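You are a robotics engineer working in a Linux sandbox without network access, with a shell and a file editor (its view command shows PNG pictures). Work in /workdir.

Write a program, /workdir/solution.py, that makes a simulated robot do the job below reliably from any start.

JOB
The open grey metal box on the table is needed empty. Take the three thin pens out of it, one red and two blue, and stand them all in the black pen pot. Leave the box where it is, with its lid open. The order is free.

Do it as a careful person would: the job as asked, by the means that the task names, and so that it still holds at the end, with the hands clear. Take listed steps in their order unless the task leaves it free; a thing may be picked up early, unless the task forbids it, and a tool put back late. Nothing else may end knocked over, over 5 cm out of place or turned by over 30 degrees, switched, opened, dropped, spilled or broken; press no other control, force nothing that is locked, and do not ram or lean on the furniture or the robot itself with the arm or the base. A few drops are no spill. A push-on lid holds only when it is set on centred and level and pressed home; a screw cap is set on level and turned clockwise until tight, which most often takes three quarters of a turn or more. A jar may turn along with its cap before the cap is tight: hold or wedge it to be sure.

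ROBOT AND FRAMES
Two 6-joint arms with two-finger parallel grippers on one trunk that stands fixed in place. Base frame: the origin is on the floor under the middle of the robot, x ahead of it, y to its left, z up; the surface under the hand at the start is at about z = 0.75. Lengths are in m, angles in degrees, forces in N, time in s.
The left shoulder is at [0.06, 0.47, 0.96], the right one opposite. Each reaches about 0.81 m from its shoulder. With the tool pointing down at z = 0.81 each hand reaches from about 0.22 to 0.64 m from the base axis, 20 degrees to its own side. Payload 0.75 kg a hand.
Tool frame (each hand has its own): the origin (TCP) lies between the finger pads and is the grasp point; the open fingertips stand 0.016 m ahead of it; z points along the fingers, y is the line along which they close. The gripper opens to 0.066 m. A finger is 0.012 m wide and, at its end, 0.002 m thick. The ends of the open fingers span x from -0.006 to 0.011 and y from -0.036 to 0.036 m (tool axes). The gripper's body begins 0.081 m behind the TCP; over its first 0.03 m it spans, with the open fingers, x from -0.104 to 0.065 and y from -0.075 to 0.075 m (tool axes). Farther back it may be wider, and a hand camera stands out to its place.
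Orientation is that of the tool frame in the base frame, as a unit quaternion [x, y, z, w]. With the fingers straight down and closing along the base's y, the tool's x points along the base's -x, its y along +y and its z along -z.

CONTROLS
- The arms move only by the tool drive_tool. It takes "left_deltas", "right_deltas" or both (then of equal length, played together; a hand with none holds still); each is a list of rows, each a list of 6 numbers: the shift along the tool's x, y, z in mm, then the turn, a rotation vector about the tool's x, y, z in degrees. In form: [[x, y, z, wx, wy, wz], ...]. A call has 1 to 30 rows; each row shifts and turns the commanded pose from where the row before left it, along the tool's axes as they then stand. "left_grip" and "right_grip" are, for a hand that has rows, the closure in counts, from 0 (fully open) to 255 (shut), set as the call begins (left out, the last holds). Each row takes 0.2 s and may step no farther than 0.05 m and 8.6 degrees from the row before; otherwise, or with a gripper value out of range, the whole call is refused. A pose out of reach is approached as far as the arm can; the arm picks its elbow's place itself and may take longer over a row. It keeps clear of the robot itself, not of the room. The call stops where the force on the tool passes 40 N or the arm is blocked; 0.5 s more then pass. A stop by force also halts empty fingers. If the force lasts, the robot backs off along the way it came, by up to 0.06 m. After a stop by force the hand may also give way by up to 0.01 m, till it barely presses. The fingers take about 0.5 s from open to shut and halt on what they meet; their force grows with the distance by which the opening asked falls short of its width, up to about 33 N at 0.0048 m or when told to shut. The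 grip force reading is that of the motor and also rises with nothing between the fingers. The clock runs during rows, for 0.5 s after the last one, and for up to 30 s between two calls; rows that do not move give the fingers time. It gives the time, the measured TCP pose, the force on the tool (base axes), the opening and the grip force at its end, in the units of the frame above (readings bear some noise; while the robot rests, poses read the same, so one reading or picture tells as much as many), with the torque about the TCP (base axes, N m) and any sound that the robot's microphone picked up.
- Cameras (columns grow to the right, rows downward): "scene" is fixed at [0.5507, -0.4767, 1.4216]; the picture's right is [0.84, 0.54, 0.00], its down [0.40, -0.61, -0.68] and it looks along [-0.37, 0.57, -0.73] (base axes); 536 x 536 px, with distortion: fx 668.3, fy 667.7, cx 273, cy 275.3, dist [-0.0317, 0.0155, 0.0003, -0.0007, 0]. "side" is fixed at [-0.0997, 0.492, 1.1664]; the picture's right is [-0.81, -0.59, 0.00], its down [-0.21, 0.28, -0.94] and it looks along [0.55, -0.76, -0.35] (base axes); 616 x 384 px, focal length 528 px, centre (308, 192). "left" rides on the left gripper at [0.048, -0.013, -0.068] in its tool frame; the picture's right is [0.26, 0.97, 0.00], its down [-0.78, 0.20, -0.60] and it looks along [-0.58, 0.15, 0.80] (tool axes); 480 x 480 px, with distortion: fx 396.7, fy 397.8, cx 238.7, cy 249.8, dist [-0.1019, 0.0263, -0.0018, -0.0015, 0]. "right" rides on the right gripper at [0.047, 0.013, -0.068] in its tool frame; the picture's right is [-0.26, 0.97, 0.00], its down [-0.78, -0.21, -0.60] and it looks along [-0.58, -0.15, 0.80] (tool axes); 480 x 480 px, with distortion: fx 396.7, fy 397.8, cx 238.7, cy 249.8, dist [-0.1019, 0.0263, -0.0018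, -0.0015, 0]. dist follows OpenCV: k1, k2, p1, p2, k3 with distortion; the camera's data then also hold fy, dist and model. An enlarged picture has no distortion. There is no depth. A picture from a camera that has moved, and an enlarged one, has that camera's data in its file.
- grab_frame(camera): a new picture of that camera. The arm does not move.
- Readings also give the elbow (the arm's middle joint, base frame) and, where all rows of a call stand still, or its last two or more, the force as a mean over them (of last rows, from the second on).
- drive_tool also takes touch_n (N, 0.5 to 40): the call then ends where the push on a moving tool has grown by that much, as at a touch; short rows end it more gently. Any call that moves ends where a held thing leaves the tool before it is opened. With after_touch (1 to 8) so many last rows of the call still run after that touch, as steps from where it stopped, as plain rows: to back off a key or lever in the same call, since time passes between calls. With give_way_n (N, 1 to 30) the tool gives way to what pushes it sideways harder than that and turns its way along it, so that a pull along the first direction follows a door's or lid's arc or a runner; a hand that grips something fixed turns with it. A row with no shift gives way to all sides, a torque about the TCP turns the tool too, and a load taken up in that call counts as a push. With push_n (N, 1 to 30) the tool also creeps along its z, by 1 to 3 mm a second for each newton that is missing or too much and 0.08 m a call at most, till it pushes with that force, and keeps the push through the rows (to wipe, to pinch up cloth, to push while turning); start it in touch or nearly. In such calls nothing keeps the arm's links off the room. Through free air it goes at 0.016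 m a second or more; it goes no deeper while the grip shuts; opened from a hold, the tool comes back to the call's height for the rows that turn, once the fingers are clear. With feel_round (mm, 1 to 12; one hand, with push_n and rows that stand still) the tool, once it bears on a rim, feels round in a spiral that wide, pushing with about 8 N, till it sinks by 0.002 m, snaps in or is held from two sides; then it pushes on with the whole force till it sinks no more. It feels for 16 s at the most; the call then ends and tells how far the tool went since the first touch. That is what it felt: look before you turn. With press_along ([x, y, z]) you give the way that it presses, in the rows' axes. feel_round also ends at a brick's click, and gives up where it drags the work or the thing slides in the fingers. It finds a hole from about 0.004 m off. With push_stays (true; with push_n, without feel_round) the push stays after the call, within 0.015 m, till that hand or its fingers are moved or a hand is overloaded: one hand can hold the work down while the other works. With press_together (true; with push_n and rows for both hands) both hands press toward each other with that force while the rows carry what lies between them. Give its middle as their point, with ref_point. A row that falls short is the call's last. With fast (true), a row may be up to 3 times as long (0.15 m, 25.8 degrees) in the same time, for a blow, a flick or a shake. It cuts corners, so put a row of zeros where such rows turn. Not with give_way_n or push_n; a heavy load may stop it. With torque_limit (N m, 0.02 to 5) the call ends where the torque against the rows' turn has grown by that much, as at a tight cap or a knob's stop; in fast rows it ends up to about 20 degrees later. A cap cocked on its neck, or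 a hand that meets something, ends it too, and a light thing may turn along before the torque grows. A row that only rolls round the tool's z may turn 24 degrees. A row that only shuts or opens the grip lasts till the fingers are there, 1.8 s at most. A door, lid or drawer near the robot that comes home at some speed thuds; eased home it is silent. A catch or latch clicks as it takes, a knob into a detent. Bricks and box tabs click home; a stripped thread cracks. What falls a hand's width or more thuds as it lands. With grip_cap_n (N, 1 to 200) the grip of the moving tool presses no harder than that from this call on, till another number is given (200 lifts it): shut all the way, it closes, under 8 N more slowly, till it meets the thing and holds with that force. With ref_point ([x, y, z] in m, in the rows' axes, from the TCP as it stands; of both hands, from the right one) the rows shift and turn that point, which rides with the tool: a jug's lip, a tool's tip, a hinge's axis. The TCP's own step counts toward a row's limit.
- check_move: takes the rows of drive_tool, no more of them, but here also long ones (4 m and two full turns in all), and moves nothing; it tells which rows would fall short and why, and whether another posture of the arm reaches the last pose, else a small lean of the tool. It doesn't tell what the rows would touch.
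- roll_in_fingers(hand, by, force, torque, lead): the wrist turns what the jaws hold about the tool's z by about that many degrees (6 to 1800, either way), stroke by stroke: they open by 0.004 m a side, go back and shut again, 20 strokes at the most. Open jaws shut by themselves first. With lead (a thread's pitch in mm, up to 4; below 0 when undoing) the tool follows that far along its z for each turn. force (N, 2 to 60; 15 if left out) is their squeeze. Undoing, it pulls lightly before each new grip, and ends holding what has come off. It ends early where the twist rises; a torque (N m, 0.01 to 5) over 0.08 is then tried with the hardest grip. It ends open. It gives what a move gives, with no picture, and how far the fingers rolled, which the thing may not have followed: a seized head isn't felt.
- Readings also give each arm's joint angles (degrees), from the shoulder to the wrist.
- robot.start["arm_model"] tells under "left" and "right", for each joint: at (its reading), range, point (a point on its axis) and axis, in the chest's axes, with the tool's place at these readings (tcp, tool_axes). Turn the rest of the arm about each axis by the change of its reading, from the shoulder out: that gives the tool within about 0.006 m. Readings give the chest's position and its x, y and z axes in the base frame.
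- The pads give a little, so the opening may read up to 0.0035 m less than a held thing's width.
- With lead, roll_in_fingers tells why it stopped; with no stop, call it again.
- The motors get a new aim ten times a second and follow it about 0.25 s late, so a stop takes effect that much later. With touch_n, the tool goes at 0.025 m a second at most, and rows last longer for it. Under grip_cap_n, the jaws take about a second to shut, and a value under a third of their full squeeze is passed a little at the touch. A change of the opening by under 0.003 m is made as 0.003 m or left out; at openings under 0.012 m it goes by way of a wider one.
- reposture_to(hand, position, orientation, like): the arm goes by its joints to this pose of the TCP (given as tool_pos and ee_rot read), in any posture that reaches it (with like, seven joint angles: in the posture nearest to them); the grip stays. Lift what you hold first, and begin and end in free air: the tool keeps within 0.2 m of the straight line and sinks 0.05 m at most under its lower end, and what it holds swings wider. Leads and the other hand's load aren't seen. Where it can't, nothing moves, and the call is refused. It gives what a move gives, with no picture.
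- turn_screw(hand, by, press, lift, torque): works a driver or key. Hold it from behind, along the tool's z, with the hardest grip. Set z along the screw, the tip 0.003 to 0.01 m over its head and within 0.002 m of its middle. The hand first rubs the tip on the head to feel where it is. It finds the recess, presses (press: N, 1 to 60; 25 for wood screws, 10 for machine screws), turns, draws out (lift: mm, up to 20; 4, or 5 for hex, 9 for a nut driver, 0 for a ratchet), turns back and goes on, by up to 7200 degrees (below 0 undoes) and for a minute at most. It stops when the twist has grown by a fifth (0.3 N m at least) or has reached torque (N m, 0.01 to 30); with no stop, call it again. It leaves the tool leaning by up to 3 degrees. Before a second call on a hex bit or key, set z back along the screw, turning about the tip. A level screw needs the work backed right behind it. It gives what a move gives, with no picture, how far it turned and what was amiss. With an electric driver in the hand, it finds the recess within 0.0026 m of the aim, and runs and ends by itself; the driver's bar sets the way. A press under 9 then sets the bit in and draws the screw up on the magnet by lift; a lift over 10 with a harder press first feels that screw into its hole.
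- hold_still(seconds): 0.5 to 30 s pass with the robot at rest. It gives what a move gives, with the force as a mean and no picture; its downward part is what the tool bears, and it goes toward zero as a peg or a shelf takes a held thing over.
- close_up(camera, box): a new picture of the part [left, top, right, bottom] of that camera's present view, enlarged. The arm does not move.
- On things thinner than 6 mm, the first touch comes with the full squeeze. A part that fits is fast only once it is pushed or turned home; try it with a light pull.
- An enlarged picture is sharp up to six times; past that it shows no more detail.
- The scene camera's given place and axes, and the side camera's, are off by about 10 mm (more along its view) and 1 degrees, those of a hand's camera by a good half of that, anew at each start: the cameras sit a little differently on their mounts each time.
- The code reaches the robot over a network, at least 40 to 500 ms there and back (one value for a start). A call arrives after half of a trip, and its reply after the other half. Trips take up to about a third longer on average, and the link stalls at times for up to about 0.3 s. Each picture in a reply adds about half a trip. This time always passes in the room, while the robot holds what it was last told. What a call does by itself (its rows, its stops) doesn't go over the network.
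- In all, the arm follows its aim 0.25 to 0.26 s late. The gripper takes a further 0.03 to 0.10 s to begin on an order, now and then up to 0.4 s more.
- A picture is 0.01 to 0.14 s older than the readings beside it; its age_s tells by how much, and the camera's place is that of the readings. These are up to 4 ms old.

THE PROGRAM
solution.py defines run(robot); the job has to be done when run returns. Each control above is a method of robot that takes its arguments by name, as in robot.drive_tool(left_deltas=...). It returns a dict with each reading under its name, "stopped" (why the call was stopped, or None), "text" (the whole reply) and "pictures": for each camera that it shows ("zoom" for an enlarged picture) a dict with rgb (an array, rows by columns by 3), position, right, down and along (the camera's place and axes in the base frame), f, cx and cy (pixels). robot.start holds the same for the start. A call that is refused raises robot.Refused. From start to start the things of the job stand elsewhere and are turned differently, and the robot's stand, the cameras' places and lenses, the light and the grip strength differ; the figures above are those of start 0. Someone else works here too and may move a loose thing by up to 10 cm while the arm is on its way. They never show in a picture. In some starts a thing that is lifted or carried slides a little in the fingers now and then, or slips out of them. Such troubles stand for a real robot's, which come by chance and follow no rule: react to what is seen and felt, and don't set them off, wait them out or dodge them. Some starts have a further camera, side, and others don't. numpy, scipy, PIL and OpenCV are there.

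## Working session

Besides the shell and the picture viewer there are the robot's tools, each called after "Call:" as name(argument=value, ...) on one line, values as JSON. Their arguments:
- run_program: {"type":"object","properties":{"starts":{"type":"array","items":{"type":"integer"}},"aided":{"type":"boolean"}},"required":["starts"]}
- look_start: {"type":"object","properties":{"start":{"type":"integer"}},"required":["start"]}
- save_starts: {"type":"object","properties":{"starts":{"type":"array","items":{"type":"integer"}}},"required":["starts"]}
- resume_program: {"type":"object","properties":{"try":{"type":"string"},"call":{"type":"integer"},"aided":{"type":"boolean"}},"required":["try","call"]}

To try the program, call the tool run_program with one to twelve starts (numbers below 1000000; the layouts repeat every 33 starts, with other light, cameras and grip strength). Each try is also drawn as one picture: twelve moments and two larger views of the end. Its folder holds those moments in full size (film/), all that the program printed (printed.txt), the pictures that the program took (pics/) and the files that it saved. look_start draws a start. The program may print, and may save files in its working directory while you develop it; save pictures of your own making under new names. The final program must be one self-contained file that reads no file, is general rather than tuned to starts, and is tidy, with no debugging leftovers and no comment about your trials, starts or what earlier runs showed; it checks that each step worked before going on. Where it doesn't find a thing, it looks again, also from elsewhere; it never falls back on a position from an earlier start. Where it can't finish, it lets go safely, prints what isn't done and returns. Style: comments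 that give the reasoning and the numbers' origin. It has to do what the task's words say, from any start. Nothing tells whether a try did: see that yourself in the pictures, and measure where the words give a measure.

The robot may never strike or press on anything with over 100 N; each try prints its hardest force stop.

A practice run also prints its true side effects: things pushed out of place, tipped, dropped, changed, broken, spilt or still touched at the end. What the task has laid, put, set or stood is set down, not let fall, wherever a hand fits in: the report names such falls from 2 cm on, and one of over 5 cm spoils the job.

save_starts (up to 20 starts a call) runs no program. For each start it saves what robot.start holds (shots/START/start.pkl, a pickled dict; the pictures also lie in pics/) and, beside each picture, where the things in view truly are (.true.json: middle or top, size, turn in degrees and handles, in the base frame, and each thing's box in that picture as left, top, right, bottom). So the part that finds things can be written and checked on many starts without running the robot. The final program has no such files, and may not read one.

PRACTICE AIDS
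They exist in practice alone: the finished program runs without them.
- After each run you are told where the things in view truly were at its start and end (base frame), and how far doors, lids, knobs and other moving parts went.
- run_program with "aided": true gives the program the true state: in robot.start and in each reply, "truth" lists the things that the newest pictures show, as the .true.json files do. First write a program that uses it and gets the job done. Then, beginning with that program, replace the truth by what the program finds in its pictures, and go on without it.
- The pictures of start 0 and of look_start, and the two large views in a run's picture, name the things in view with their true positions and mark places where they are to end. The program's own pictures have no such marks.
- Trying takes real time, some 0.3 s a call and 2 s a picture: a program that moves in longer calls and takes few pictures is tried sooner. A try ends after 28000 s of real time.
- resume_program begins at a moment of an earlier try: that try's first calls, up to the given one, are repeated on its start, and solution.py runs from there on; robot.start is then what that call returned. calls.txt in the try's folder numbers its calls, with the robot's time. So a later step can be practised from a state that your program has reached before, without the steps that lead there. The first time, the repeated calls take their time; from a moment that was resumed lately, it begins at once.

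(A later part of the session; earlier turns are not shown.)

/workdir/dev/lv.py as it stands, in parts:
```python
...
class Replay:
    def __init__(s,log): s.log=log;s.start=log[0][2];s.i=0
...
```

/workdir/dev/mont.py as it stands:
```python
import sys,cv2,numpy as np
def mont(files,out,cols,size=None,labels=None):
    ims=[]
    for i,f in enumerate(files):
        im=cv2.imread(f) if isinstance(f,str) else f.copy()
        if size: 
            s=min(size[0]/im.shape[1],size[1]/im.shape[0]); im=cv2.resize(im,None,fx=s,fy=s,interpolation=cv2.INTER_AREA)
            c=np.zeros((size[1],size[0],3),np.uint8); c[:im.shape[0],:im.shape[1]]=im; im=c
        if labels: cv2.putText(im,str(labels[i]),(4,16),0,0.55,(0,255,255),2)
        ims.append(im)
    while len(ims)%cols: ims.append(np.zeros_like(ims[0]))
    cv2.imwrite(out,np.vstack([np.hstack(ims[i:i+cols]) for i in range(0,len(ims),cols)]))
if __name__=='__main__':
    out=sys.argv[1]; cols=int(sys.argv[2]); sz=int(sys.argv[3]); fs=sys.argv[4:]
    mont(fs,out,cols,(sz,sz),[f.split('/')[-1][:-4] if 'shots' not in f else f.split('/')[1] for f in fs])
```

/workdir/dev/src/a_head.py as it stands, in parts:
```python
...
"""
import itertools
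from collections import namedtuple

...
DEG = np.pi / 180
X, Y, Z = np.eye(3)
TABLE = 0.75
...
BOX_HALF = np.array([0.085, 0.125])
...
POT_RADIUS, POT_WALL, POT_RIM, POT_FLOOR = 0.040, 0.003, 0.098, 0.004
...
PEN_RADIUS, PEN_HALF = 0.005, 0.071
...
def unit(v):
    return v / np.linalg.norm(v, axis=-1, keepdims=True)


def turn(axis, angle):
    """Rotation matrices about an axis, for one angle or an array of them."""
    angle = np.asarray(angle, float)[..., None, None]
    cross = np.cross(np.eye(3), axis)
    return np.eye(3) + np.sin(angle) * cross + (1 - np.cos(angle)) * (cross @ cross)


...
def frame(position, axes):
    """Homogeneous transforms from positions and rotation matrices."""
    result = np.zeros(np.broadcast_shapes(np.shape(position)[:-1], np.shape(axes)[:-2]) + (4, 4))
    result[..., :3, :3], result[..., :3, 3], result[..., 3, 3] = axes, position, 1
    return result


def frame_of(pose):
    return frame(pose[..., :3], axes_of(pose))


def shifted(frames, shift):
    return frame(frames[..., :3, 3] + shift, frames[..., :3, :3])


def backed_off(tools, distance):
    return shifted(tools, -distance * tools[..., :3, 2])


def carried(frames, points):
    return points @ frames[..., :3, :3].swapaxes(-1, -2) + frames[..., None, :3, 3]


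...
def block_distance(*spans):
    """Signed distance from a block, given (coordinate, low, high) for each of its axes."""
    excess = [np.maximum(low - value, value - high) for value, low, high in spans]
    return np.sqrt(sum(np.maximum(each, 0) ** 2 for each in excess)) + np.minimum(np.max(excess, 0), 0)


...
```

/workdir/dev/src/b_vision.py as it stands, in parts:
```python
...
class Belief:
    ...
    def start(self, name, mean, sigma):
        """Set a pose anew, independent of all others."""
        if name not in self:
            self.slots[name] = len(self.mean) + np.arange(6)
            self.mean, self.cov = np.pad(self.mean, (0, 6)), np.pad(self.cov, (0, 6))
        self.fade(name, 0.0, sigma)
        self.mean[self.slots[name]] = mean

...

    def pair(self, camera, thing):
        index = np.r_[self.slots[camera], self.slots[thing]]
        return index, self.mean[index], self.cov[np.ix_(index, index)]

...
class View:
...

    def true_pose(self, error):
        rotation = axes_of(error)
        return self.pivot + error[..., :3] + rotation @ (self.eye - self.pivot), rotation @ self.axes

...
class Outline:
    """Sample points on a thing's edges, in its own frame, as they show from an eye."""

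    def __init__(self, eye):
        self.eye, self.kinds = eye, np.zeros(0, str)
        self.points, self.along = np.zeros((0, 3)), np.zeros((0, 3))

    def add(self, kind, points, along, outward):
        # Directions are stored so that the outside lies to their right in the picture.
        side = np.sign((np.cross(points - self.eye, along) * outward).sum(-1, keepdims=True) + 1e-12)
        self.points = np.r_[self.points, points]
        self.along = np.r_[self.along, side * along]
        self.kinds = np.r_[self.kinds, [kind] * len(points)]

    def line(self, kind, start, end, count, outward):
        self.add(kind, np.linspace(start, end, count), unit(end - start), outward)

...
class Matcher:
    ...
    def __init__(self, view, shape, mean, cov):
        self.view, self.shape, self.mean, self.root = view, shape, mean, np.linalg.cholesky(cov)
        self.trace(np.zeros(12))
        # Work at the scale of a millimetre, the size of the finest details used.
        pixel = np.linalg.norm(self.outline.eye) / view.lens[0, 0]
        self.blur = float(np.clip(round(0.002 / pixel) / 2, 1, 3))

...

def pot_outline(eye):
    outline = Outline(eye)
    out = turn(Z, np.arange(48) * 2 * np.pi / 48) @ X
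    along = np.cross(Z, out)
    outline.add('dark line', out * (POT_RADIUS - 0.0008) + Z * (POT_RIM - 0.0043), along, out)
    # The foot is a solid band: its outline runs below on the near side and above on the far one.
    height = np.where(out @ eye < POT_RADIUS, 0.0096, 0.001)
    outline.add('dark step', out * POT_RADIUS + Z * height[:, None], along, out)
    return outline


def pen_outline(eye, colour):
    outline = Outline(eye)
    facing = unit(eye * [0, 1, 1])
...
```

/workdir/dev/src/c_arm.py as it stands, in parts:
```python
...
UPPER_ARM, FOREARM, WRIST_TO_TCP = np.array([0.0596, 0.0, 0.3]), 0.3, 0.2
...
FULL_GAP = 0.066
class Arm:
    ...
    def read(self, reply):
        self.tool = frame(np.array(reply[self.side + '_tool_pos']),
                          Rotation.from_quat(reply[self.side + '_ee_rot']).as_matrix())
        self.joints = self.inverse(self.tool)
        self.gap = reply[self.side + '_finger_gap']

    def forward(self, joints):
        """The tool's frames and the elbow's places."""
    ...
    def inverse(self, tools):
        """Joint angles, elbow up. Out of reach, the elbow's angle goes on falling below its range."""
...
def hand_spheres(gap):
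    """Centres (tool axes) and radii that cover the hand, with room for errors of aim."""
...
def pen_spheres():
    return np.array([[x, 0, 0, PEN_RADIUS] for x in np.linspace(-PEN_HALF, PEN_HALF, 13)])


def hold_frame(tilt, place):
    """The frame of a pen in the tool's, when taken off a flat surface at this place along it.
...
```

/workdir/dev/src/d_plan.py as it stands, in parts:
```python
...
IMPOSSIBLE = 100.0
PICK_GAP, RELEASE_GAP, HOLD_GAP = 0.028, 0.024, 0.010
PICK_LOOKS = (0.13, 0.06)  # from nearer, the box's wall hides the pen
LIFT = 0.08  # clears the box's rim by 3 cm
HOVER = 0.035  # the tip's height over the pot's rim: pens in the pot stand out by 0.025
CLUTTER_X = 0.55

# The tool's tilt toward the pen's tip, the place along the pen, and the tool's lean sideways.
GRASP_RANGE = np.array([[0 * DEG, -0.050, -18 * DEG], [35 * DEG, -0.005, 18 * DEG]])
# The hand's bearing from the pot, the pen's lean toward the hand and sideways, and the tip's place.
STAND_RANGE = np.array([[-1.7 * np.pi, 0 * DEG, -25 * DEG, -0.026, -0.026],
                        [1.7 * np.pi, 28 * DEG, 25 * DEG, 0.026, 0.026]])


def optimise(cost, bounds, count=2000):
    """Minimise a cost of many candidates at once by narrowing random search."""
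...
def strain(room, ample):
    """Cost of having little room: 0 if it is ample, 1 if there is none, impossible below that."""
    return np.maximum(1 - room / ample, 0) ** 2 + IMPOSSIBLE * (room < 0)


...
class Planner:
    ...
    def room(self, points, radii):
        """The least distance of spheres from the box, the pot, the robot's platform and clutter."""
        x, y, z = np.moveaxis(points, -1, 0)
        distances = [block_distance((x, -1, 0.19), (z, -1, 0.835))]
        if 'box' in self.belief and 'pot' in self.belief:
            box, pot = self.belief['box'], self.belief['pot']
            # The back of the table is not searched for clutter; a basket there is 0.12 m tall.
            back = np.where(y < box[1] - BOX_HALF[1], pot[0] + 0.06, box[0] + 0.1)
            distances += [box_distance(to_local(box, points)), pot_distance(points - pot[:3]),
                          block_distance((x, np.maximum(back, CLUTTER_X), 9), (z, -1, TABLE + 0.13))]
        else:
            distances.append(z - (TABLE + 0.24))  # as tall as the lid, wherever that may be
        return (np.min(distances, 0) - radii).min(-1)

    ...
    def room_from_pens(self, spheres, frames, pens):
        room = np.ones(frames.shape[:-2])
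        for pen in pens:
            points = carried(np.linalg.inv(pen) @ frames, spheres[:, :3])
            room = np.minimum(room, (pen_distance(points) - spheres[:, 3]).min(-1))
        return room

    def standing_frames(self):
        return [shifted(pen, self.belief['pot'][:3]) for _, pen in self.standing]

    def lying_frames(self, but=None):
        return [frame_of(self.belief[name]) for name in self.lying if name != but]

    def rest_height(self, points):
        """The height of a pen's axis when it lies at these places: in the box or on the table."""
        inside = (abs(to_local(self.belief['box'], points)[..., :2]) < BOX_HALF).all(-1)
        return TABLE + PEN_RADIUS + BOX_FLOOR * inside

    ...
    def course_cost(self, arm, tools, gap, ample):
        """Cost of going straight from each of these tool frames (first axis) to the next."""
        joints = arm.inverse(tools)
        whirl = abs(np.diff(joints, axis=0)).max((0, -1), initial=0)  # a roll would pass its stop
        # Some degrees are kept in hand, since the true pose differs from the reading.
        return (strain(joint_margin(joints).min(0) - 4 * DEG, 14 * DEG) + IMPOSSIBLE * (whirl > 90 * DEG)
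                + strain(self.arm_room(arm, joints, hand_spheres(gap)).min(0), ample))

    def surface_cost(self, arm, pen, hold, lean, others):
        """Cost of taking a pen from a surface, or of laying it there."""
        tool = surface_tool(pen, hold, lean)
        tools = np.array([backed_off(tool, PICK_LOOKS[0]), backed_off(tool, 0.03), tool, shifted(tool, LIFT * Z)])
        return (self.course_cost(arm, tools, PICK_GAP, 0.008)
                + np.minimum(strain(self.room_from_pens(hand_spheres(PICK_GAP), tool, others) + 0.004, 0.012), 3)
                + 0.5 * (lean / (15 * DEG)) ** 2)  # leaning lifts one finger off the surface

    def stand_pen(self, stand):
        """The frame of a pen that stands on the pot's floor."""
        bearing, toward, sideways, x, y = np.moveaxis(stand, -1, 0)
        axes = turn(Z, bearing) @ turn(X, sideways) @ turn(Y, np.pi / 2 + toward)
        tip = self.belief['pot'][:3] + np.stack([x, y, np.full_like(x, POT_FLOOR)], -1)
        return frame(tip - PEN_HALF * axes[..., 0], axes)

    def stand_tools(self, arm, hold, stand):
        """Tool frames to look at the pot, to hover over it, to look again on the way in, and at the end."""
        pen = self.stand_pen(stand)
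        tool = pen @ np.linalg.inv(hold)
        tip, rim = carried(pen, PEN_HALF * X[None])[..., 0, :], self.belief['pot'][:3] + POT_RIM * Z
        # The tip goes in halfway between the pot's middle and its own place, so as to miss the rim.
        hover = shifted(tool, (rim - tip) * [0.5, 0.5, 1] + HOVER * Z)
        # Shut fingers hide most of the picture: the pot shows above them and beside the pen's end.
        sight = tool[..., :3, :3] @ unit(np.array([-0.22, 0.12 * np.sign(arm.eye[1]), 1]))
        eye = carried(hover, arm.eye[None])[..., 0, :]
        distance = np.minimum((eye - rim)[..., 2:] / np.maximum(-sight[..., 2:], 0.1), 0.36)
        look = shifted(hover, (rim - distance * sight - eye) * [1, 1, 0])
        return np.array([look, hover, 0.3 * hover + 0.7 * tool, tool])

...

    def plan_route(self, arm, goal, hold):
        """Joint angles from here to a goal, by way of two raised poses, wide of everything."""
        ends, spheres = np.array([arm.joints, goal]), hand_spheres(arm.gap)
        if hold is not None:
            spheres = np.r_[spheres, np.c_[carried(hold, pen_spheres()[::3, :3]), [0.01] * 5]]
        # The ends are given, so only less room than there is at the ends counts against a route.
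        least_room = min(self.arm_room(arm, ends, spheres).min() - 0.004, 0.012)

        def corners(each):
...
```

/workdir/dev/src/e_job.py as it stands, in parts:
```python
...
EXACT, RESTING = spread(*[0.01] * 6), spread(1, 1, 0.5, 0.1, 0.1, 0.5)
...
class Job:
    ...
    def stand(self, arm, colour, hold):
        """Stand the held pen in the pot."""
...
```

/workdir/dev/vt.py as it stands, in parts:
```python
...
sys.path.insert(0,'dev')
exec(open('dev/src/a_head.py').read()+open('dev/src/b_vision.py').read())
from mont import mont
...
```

```bash
cd /workdir && cp -r dev/src dev/src_v1 && python - <<'E'
def edit(p,pairs):
    s=open(p).read()
    for a,b in pairs:
        assert s.count(a)==1,(p,a,s.count(a));s=s.replace(a,b)
    open(p,'w').write(s)
edit('dev/src/a_head.py',[("import itertools\n","import copy\nimport itertools\n")])
edit('dev/src/b_vision.py',[
("""    def pair(self, camera, thing):""",'''    def loosen(self, name, sigma):
        """Allow for a shift since the last look."""
        self.cov[self.slots[name], self.slots[name]] += np.square(sigma)

    def pair(self, camera, thing):'''),
("""    def true_pose(self, error):""",'''    def within(self, base):
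        """The same view, with its camera's place given in another frame."""
        view, back = copy.copy(self), np.linalg.inv(base)
        view.eye, view.pivot = carried(back, np.array([self.eye, self.pivot]))
        view.axes = back[:3, :3] @ self.axes
        return view

    def true_pose(self, error):'''),
("""    def __init__(self, eye):
        self.eye, self.kinds = eye, np.zeros(0, str)""","""    def __init__(self, eye, detail=0.001):
        self.eye, self.detail, self.kinds = eye, detail, np.zeros(0, str)"""),
("""        # Work at the scale of a millimetre, the size of the finest details used.
        pixel = np.linalg.norm(self.outline.eye) / view.lens[0, 0]
        self.blur = float(np.clip(round(0.002 / pixel) / 2, 1, 3))""","""        pixel = np.linalg.norm(self.outline.eye) / view.lens[0, 0]
        self.blur = float(np.clip(round(2 * self.outline.detail / pixel) / 2, 1, 4))"""),
("""def pot_outline(eye):
    outline = Outline(eye)""","""def pot_outline(eye):
    outline = Outline(eye, detail=0.002)  # blurs the mesh, and makes a line of the rim's band"""),
("""    outline.add('dark step', out * POT_RADIUS + Z * height[:, None], along, out)
""","""    outline.add('dark step', out * POT_RADIUS + Z * height[:, None], along, out)
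    for side in (1, -1):
        out = turn(Z, side * np.arccos(min(POT_RADIUS / np.hypot(*eye[:2]), 1))) @ unit(eye * [1, 1, 0])
        flank = out * (POT_RADIUS - 0.0008)
        outline.line('dark step', flank + 0.02 * Z, flank + 0.08 * Z, int(10 * unit(eye) @ unit(eye * [1, 1, 0])) + 1, out)
"""),
])
edit('dev/src/d_plan.py',[
("""PICK_GAP, RELEASE_GAP, HOLD_GAP = 0.028, 0.024, 0.010""","""PICK_GAP, RELEASE_GAP = 0.032, 0.024  # a pen is 0.010 thick; the rest is room for errors of aim"""),
("""HOVER = 0.035  # the tip's height over the pot's rim: pens in the pot stand out by 0.025
CLUTTER_X = 0.55
""","""HOVER = 0.055  # the tip's height over the pot's rim: a pen upright in the pot stands out by 0.046
RETREAT = 0.11  # from here the hand's camera sees the whole pot between the open fingers
# The table may stand in a corner. Its walls are no nearer than the ends of the robot's platform
# and the table's depth, and things may stand along the one at the back, a 0.12 m basket among them.
WALL_Y, WALL_X, CLUTTER_X, CLUTTER_TOP = 0.61, 0.80, 0.55, TABLE + 0.13
"""),
("""# The hand's bearing from the pot, the pen's lean toward the hand and sideways, and the tip's place.
STAND_RANGE = np.array([[-1.7 * np.pi, 0 * DEG, -25 * DEG, -0.026, -0.026],
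                        [1.7 * np.pi, 28 * DEG, 25 * DEG, 0.026, 0.026]])
""","""# The hand's bearing from the pot, the pen's lean away from the hand and sideways, and the tip's place.
STAND_RANGE = np.array([[-1.7 * np.pi, 0 * DEG, -25 * DEG, -0.026, -0.026],
                        [1.7 * np.pi, 28 * DEG, 25 * DEG, 0.026, 0.026]])
"""),
("""        distances = [block_distance((x, -1, 0.19), (z, -1, 0.835))]""","""        distances = [block_distance((x, -1, 0.19), (z, -1, 0.835)), WALL_Y - abs(y), WALL_X - x]"""),
("""            # The back of the table is not searched for clutter; a basket there is 0.12 m tall.
""",""),
("""(z, -1, TABLE + 0.13))]""","""(z, -1, CLUTTER_TOP))]"""),
("""        bearing, toward, sideways, x, y = np.moveaxis(stand, -1, 0)
        axes = turn(Z, bearing) @ turn(X, sideways) @ turn(Y, np.pi / 2 + toward)""","""        bearing, away, sideways, x, y = np.moveaxis(stand, -1, 0)
        axes = turn(Z, bearing) @ turn(X, sideways) @ turn(Y, np.pi / 2 - away)"""),
])
p='dev/src/d_plan.py';s=open(p).read()
a=s.index("    def stand_tools");b=s.index("    def plan_route")
s=s[:a]+'''    def stand_tools(self, hold, stand):
        """Tool frames over the pot and at the end of the way in."""
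        pen = self.stand_pen(stand)
        tool = pen @ np.linalg.inv(hold)
        tip, rim = carried(pen, PEN_HALF * X[None])[..., 0, :], self.belief['pot'][:3] + POT_RIM * Z
        # The tip starts halfway between the pot's middle and its own place, so as to miss the rim.
        return shifted(tool, (rim - tip) * [0.5, 0.5, 1] + HOVER * Z), tool

    def stand_cost(self, arm, hold, stand):
        (hover, tool), others = self.stand_tools(hold, stand), self.standing_frames()
        way_in = np.array([share * hover + (1 - share) * tool for share in (0.8, 0.6, 0.4, 0.2, 0)]) @ hold
        pen, hand = pen_spheres(), hand_spheres(RELEASE_GAP)
        way_out = np.array([tool, backed_off(tool, 0.03)])
        # Other pens give way to the held one, but a finger on a pen's end would lever it out.
        return (self.course_cost(arm, np.array([hover, tool, backed_off(tool, RETREAT)]), RELEASE_GAP, 0.014)
                + strain(self.room(carried(way_in, pen[:, :3]), PEN_RADIUS).min(0) - 0.003, 0.012)
                + 8 * np.maximum(1 - self.room_from_pens(hand, way_out, others).min(0) / 0.012, 0) ** 2
                + np.maximum(1 - self.room_from_pens(pen, way_in, others).min(0) / 0.010, 0) ** 2
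                # A pen that leans falls on to the rim's far side, out of the way of the next one.
                + strain(stand[..., 1], 20 * DEG))

    def laid_pen(self, lay):
        place = np.stack([lay[..., 0], lay[..., 1], np.zeros_like(lay[..., 0])], -1)
        return frame(place + Z * self.rest_height(place)[..., None], turn(Z, lay[..., 2]))

    def lay_range(self):
        """Place and heading of a pen that is laid down, and the tool's lean.

        Within the rectangle round box and pot there is sure to be table.
        """
        box, pot = self.belief['box'][:2], self.belief['pot'][:2]
        low, high = np.minimum(box - BOX_HALF, pot - POT_RADIUS), np.maximum(box + BOX_HALF, pot + POT_RADIUS)
        return np.array([[*low + 0.03, -np.pi / 2, -18 * DEG], [*high - 0.03, np.pi / 2, 18 * DEG]])

    def takers(self, arms):
        """For each arm its best hold for standing a pen in the pot, and what that costs."""
        plans = [optimise(lambda each: self.stand_cost(arm, hold_frame(each[:, 0], each[:, 1]), each[:, 2:]),
                          np.c_[GRASP_RANGE[:, :2], STAND_RANGE]) for arm in arms]
        return [(arm, hold_frame(*best[:2]), cost) for arm, (best, cost) in zip(arms, plans)]

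    def lay_cost(self, arm, hold, lay, takers, others):
        """Cost of laying a pen down, and of taking it anew with a hold that suits the pot."""
        pen, spheres = self.laid_pen(lay), pen_spheres()
        then = [self.surface_cost(taker, pen, new_hold, 0.0, others) + cost for taker, new_hold, cost in takers]
        return (self.surface_cost(arm, pen, hold, lay[:, 3], others) + np.min(then, 0)
                + strain(self.room(carried(pen, spheres[:, :3]), PEN_RADIUS) - 0.01, 0.02)
                + strain(self.room_from_pens(spheres, pen, others) - 0.02, 0.02))

    def plan_pick(self, arm, name, takers=None):
        """The best grasp for standing the pen in the pot or, given takers, for laying it in their reach."""
        pen, others = frame_of(self.belief[name]), self.lying_frames(name)

        def cost(each):
            hold, rest = hold_frame(each[:, 0], each[:, 1]), each[:, 3:]
            then = self.lay_cost(arm, hold, rest, takers, others) if takers else self.stand_cost(arm, hold, rest)
            return self.surface_cost(arm, pen, hold, each[:, 2], others) + then

        best, least = optimise(cost, np.c_[ANY_GRASP, self.lay_range()] if takers else np.c_[GRASP_RANGE, STAND_RANGE])
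        return best[:3], least

    def plan_stand(self, arm, hold, near=None):
        """The best way to stand a held pen in the pot; near an earlier one, if that is given."""
        bounds = STAND_RANGE.copy()
        if near is not None:
            bounds[:, 0] = near[0] - 15 * DEG, near[0] + 15 * DEG
        return optimise(lambda each: self.stand_cost(arm, hold, each), bounds)

    def looking(self, arm, target, aim):
        """Tool frames from which the hand's camera has a point between the open fingers.

        An aim is the camera's place and the hand's turn about the line of sight.
        """
        eye, sight = aim[..., :3], unit(np.array([-0.45, 0, 1]))
        x, y, z = np.moveaxis(target - eye, -1, 0)
        pitch = np.arctan2(np.hypot(x, y), z) - np.arctan2(sight[0], sight[2])
        axes = turn(Z, np.arctan2(y, x)) @ turn(Y, pitch) @ turn(sight, aim[..., 3])
        return frame(eye - axes @ arm.eye, axes)

    def plan_view(self, arm, target):
        """A tool frame from which the hand's camera looks steeply down on a point."""
        def cost(aims):
            tools, offset = self.looking(arm, target, aims), aims[:, :3] - target
            return (self.course_cost(arm, tools[None], FULL_GAP, 0.05) - 3 * unit(offset)[:, 2] + 3 * offset[:, 2]
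                    + 0.1 * np.linalg.norm(arm.inverse(tools) - arm.joints, axis=-1))

        best, least = optimise(cost, np.c_[target + [[-0.25, -0.25, 0.28], [0.25, 0.25, 0.45]], [-np.pi, np.pi]], 500)
        return self.looking(arm, target, best), least

    def plan_park(self, arm, target, eye):
        """A high tool frame on the arm's own side, looking at a point and least blocking a fixed eye."""
        sights = unit(np.array(list(itertools.product((0.3, 0.45, 0.6), np.linspace(-0.35, 0.35, 8), [TABLE]))) - eye)

        def cost(aims):
            tools = self.looking(arm, target, aims)
            joints, places = arm.inverse(tools), tools[:, :3, 3]
            chain = [places, backed_off(tools, WRIST_TO_TCP)[:, :3, 3], arm.forward(joints)[1], arm.shoulder + 0 * places]
            points = np.concatenate([np.linspace(a, b, 4) for a, b in zip(chain, chain[1:])]) - eye
            misses = np.linalg.norm(np.cross(points[:, :, None], sights), axis=-1).min(0)
            return (self.course_cost(arm, tools[None], FULL_GAP, 0.03) + np.maximum(1 - misses / 0.12, 0).mean(-1)
                    + np.maximum(1 - np.linalg.norm(points, axis=-1).min(0) / 0.2, 0) + 0.1 * abs(aims[:, 3])
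                    + np.maximum(0.4 - abs(places[:, 1]), 0) * 5)  # leaves the table to the other arm

        side = np.sign(arm.shoulder[1])
        bounds = np.sort([[0.2, side * 0.35, 1.1, -1.5], [0.42, side * 0.5, 1.2, 1.5]], 0)
        return self.looking(arm, target, optimise(cost, bounds, 300)[0])

'''+s[b:]
s=s.replace("# The hand's bearing from","""# A pen that is only to be laid elsewhere may be taken in more ways.
ANY_GRASP = np.array([[-35 * DEG, -0.055, -30 * DEG], [40 * DEG, 0.045, 30 * DEG]])
# The hand's bearing from""")
open(p,'w').write(s)
E
cat > dev/t7.py <<'E'
exec(open('/workdir/dev/lv.py').read())
import vt
for s in map(int,sys.argv[1:]):
    d,b,p=vt.start(s);job=Job(Replay([(0,0,d)]));B=job.belief;P=job.planner
    B.start('box',b,EXACT);B.start('pot',p,EXACT)
    for arm in job.arms: arm.eye=np.array([.048,-.013*np.sign(arm.shoulder[1]),-.068])
    for k,y in enumerate((-.05,0,.05)): B.start(f'p{k}',b+[0,y,.009,0,0,0],EXACT);P.lying[f'p{k}']='blue'
    t=time.time();out=''
    for n in P.lying:
        g,c,arm=min([(*P.plan_pick(a,n),a) for a in job.arms],key=lambda x:x[1])
        if c<100:
            st,c2=P.plan_stand(arm,hold_frame(*g[:2]));out+=f' | {arm.side[0]} {c:.1f} g{g[0]/DEG:.0f},{g[1]*1e3:.0f} s{(st[0]/DEG+180)%360-180:.0f},{st[1]/DEG:.0f},{st[2]/DEG:.0f}'
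        else:
            T=P.takers(job.arms);g,c,arm=min([(*P.plan_pick(a,n,T),a) for a in job.arms],key=lambda x:x[1]);out+=f' | RELAY {arm.side[0]} {c:.1f}'
    print(s,b[:2]*1e3,p[:2]*1e3,out,f'{time.time()-t:.0f}s')
E
export OMP_NUM_THREADS=1 OPENBLAS_NUM_THREADS=1; (python dev/t7.py $(seq 0 16) > /tmp/a.txt & python dev/t7.py $(seq 17 32) > /tmp/b.txt; wait); cat /tmp/a.txt /tmp/b.txt
```

```text
0 [400.  50.] [ 377. -154.]  | r 0.0 g6,-50 s-109,20,0 | l 0.2 g8,-49 s95,17,-2 | l 0.2 g8,-48 s97,16,-0 3s
1 [450.  70.] [ 475. -155.]  | r 0.5 g10,-43 s-175,19,-1 | r 1.5 g17,-35 s147,19,2 | l 1.6 g18,-38 s108,4,-1 3s
2 [500. 228.] [414. -94.]  | l 0.0 g9,-48 s146,19,-1 | l 0.0 g8,-47 s146,19,0 | l 0.1 g6,-49 s148,19,-0 3s
3 [575. 150.] [475. -45.]  | l 0.4 g14,-42 s102,18,-1 | l 0.1 g9,-48 s102,19,1 | l 0.0 g5,-50 s156,19,1 3s
4 [450.   7.] [ 350. -262.]  | r 0.0 g6,-50 s-90,19,0 | r 0.3 g10,-45 s-62,19,0 | r 1.2 g17,-35 s-70,20,2 3s
5 [496. 100.] [564. -97.]  | l 1.4 g11,-44 s117,6,-5 | l 1.5 g14,-44 s119,4,0 | l 1.5 g14,-44 s119,4,0 3s
6 [496.  50.] [ 471. -235.]  | r 0.8 g12,-42 s170,19,-0 | r 1.7 g24,-29 s155,19,1 | RELAY l 102.5 5s
7 [450. 175.] [484. -61.]  | l 0.1 g8,-48 s152,18,-0 | l 0.0 g6,-49 s151,19,-0 | l 0.1 g7,-49 s151,18,-0 3s
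8 [500. 239.] [438.  37.]  | l 0.0 g11,-45 s-169,19,-0 | l 0.0 g11,-45 s-179,19,-0 | l 0.0 g10,-46 s-174,19,0 3s
9 [450. 242.] [347.   4.]  | l 0.1 g15,-43 s97,19,-0 | l 0.0 g10,-46 s99,19,0 | l 0.0 g10,-47 s99,18,2 3s
10 [450. 168.] [365. -35.]  | l 0.0 g7,-49 s147,19,1 | l 0.0 g12,-45 s74,18,-0 | l 0.0 g12,-44 s67,19,-0 3s
11 [358.  50.] [ 418. -224.]  | r 0.0 g7,-48 s-120,19,-1 | r 0.2 g7,-49 s-84,19,-0 | r 1.1 g13,-39 s153,19,-1 3s
12 [450. 246.] [545. -68.]  | l 0.5 g9,-48 s151,12,3 | l 0.4 g5,-50 s115,14,-3 | l 0.4 g10,-46 s112,12,-1 3s
13 [416. 150.] [ 377. -156.]  | l 0.2 g9,-47 s137,16,0 | l 0.2 g7,-49 s97,17,-0 | l 0.2 g6,-50 s96,17,-1 3s
14 [450. -10.] [ 326. -249.]  | r 0.0 g9,-47 s-57,19,1 | r 0.2 g9,-46 s-58,19,0 | r 0.9 g11,-41 s-54,18,-2 3s
15 [385. 150.] [265. -68.]  | l 0.1 g14,-44 s86,18,-0 | l 0.1 g15,-41 s64,19,-0 | l 0.1 g14,-42 s86,19,0 3s
16 [450. -72.] [ 436. -344.]  | r 0.0 g5,-50 s157,19,0 | r 0.0 g5,-50 s160,19,0 | r 0.1 g8,-48 s145,19,-0 3s
17 [427. 150.] [ 413. -136.]  | l 0.2 g6,-49 s140,17,0 | l 0.2 g6,-49 s140,17,0 | l 0.2 g6,-49 s140,16,-0 3s
18 [450. 231.] [ 380. -128.]  | l 0.1 g6,-49 s96,19,1 | l 0.1 g7,-49 s141,19,1 | l 0.1 g7,-49 s141,19,1 3s
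19 [432.  50.] [ 310. -202.]  | r 0.1 g8,-48 s-91,19,-0 | l 0.4 g8,-49 s93,14,-0 | l 0.4 g10,-46 s91,13,-1 3s
20 [500. -27.] [ 562. -218.]  | r 0.0 g11,-45 s172,19,-0 | r 0.4 g14,-42 s161,19,0 | r 1.2 g24,-28 s170,20,1 3s
21 [369.  50.] [ 384. -318.]  | r 0.0 g6,-49 s128,19,0 | r 0.3 g10,-45 s122,19,0 | r 1.2 g11,-41 s124,19,2 3s
22 [450. -36.] [ 375. -358.]  | r 0.0 g7,-48 s127,19,1 | r 0.0 g9,-47 s156,19,0 | r 0.4 g10,-45 s128,19,0 3s
23 [450. 291.] [401.  22.]  | l 0.0 g5,-50 s149,20,-0 | l 0.0 g7,-48 s-174,19,-0 | l 0.0 g10,-46 s-174,19,0 3s
24 [405. 100.] [ 319. -183.]  | l 0.4 g9,-46 s91,18,-3 | l 0.3 g8,-47 s89,19,-5 | l 0.4 g9,-47 s89,18,-5 3s
25 [450.  17.] [ 402. -183.]  | r 0.1 g14,-44 s138,18,0 | r 0.5 g13,-42 s-80,19,-0 | l 1.0 g12,-43 s134,10,1 3s
26 [519.  50.] [ 516. -194.]  | r 1.0 g21,-31 s149,19,1 | r 2.5 g23,-32 s153,19,-0 | RELAY l 103.2 5s
27 [453. 150.] [ 504. -142.]  | l 1.0 g8,-49 s143,9,9 | l 1.0 g5,-50 s139,10,3 | l 1.0 g10,-48 s141,7,5 3s
28 [417.  50.] [ 364. -178.]  | r 0.1 g12,-44 s-62,19,-0 | l 0.5 g14,-45 s136,12,4 | l 0.5 g13,-45 s134,13,1 4s
29 [450.   7.] [ 397. -350.]  | r 0.0 g10,-46 s142,19,-0 | r 0.3 g10,-45 s153,19,0 | r 1.2 g16,-36 s122,18,2 4s
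30 [502.  50.] [ 429. -192.]  | r 0.8 g16,-37 s-175,19,1 | l 1.5 g12,-44 s133,6,1 | l 1.4 g13,-44 s134,4,4 3s
31 [450. -79.] [ 404. -280.]  | r 0.0 g7,-49 s151,19,0 | r 0.0 g10,-47 s145,19,-0 | r 0.1 g11,-45 s159,19,-0 3s
32 [531. 100.] [ 615. -123.]  | RELAY l 1.8 | RELAY l 1.6 | RELAY l 1.5 9s
```

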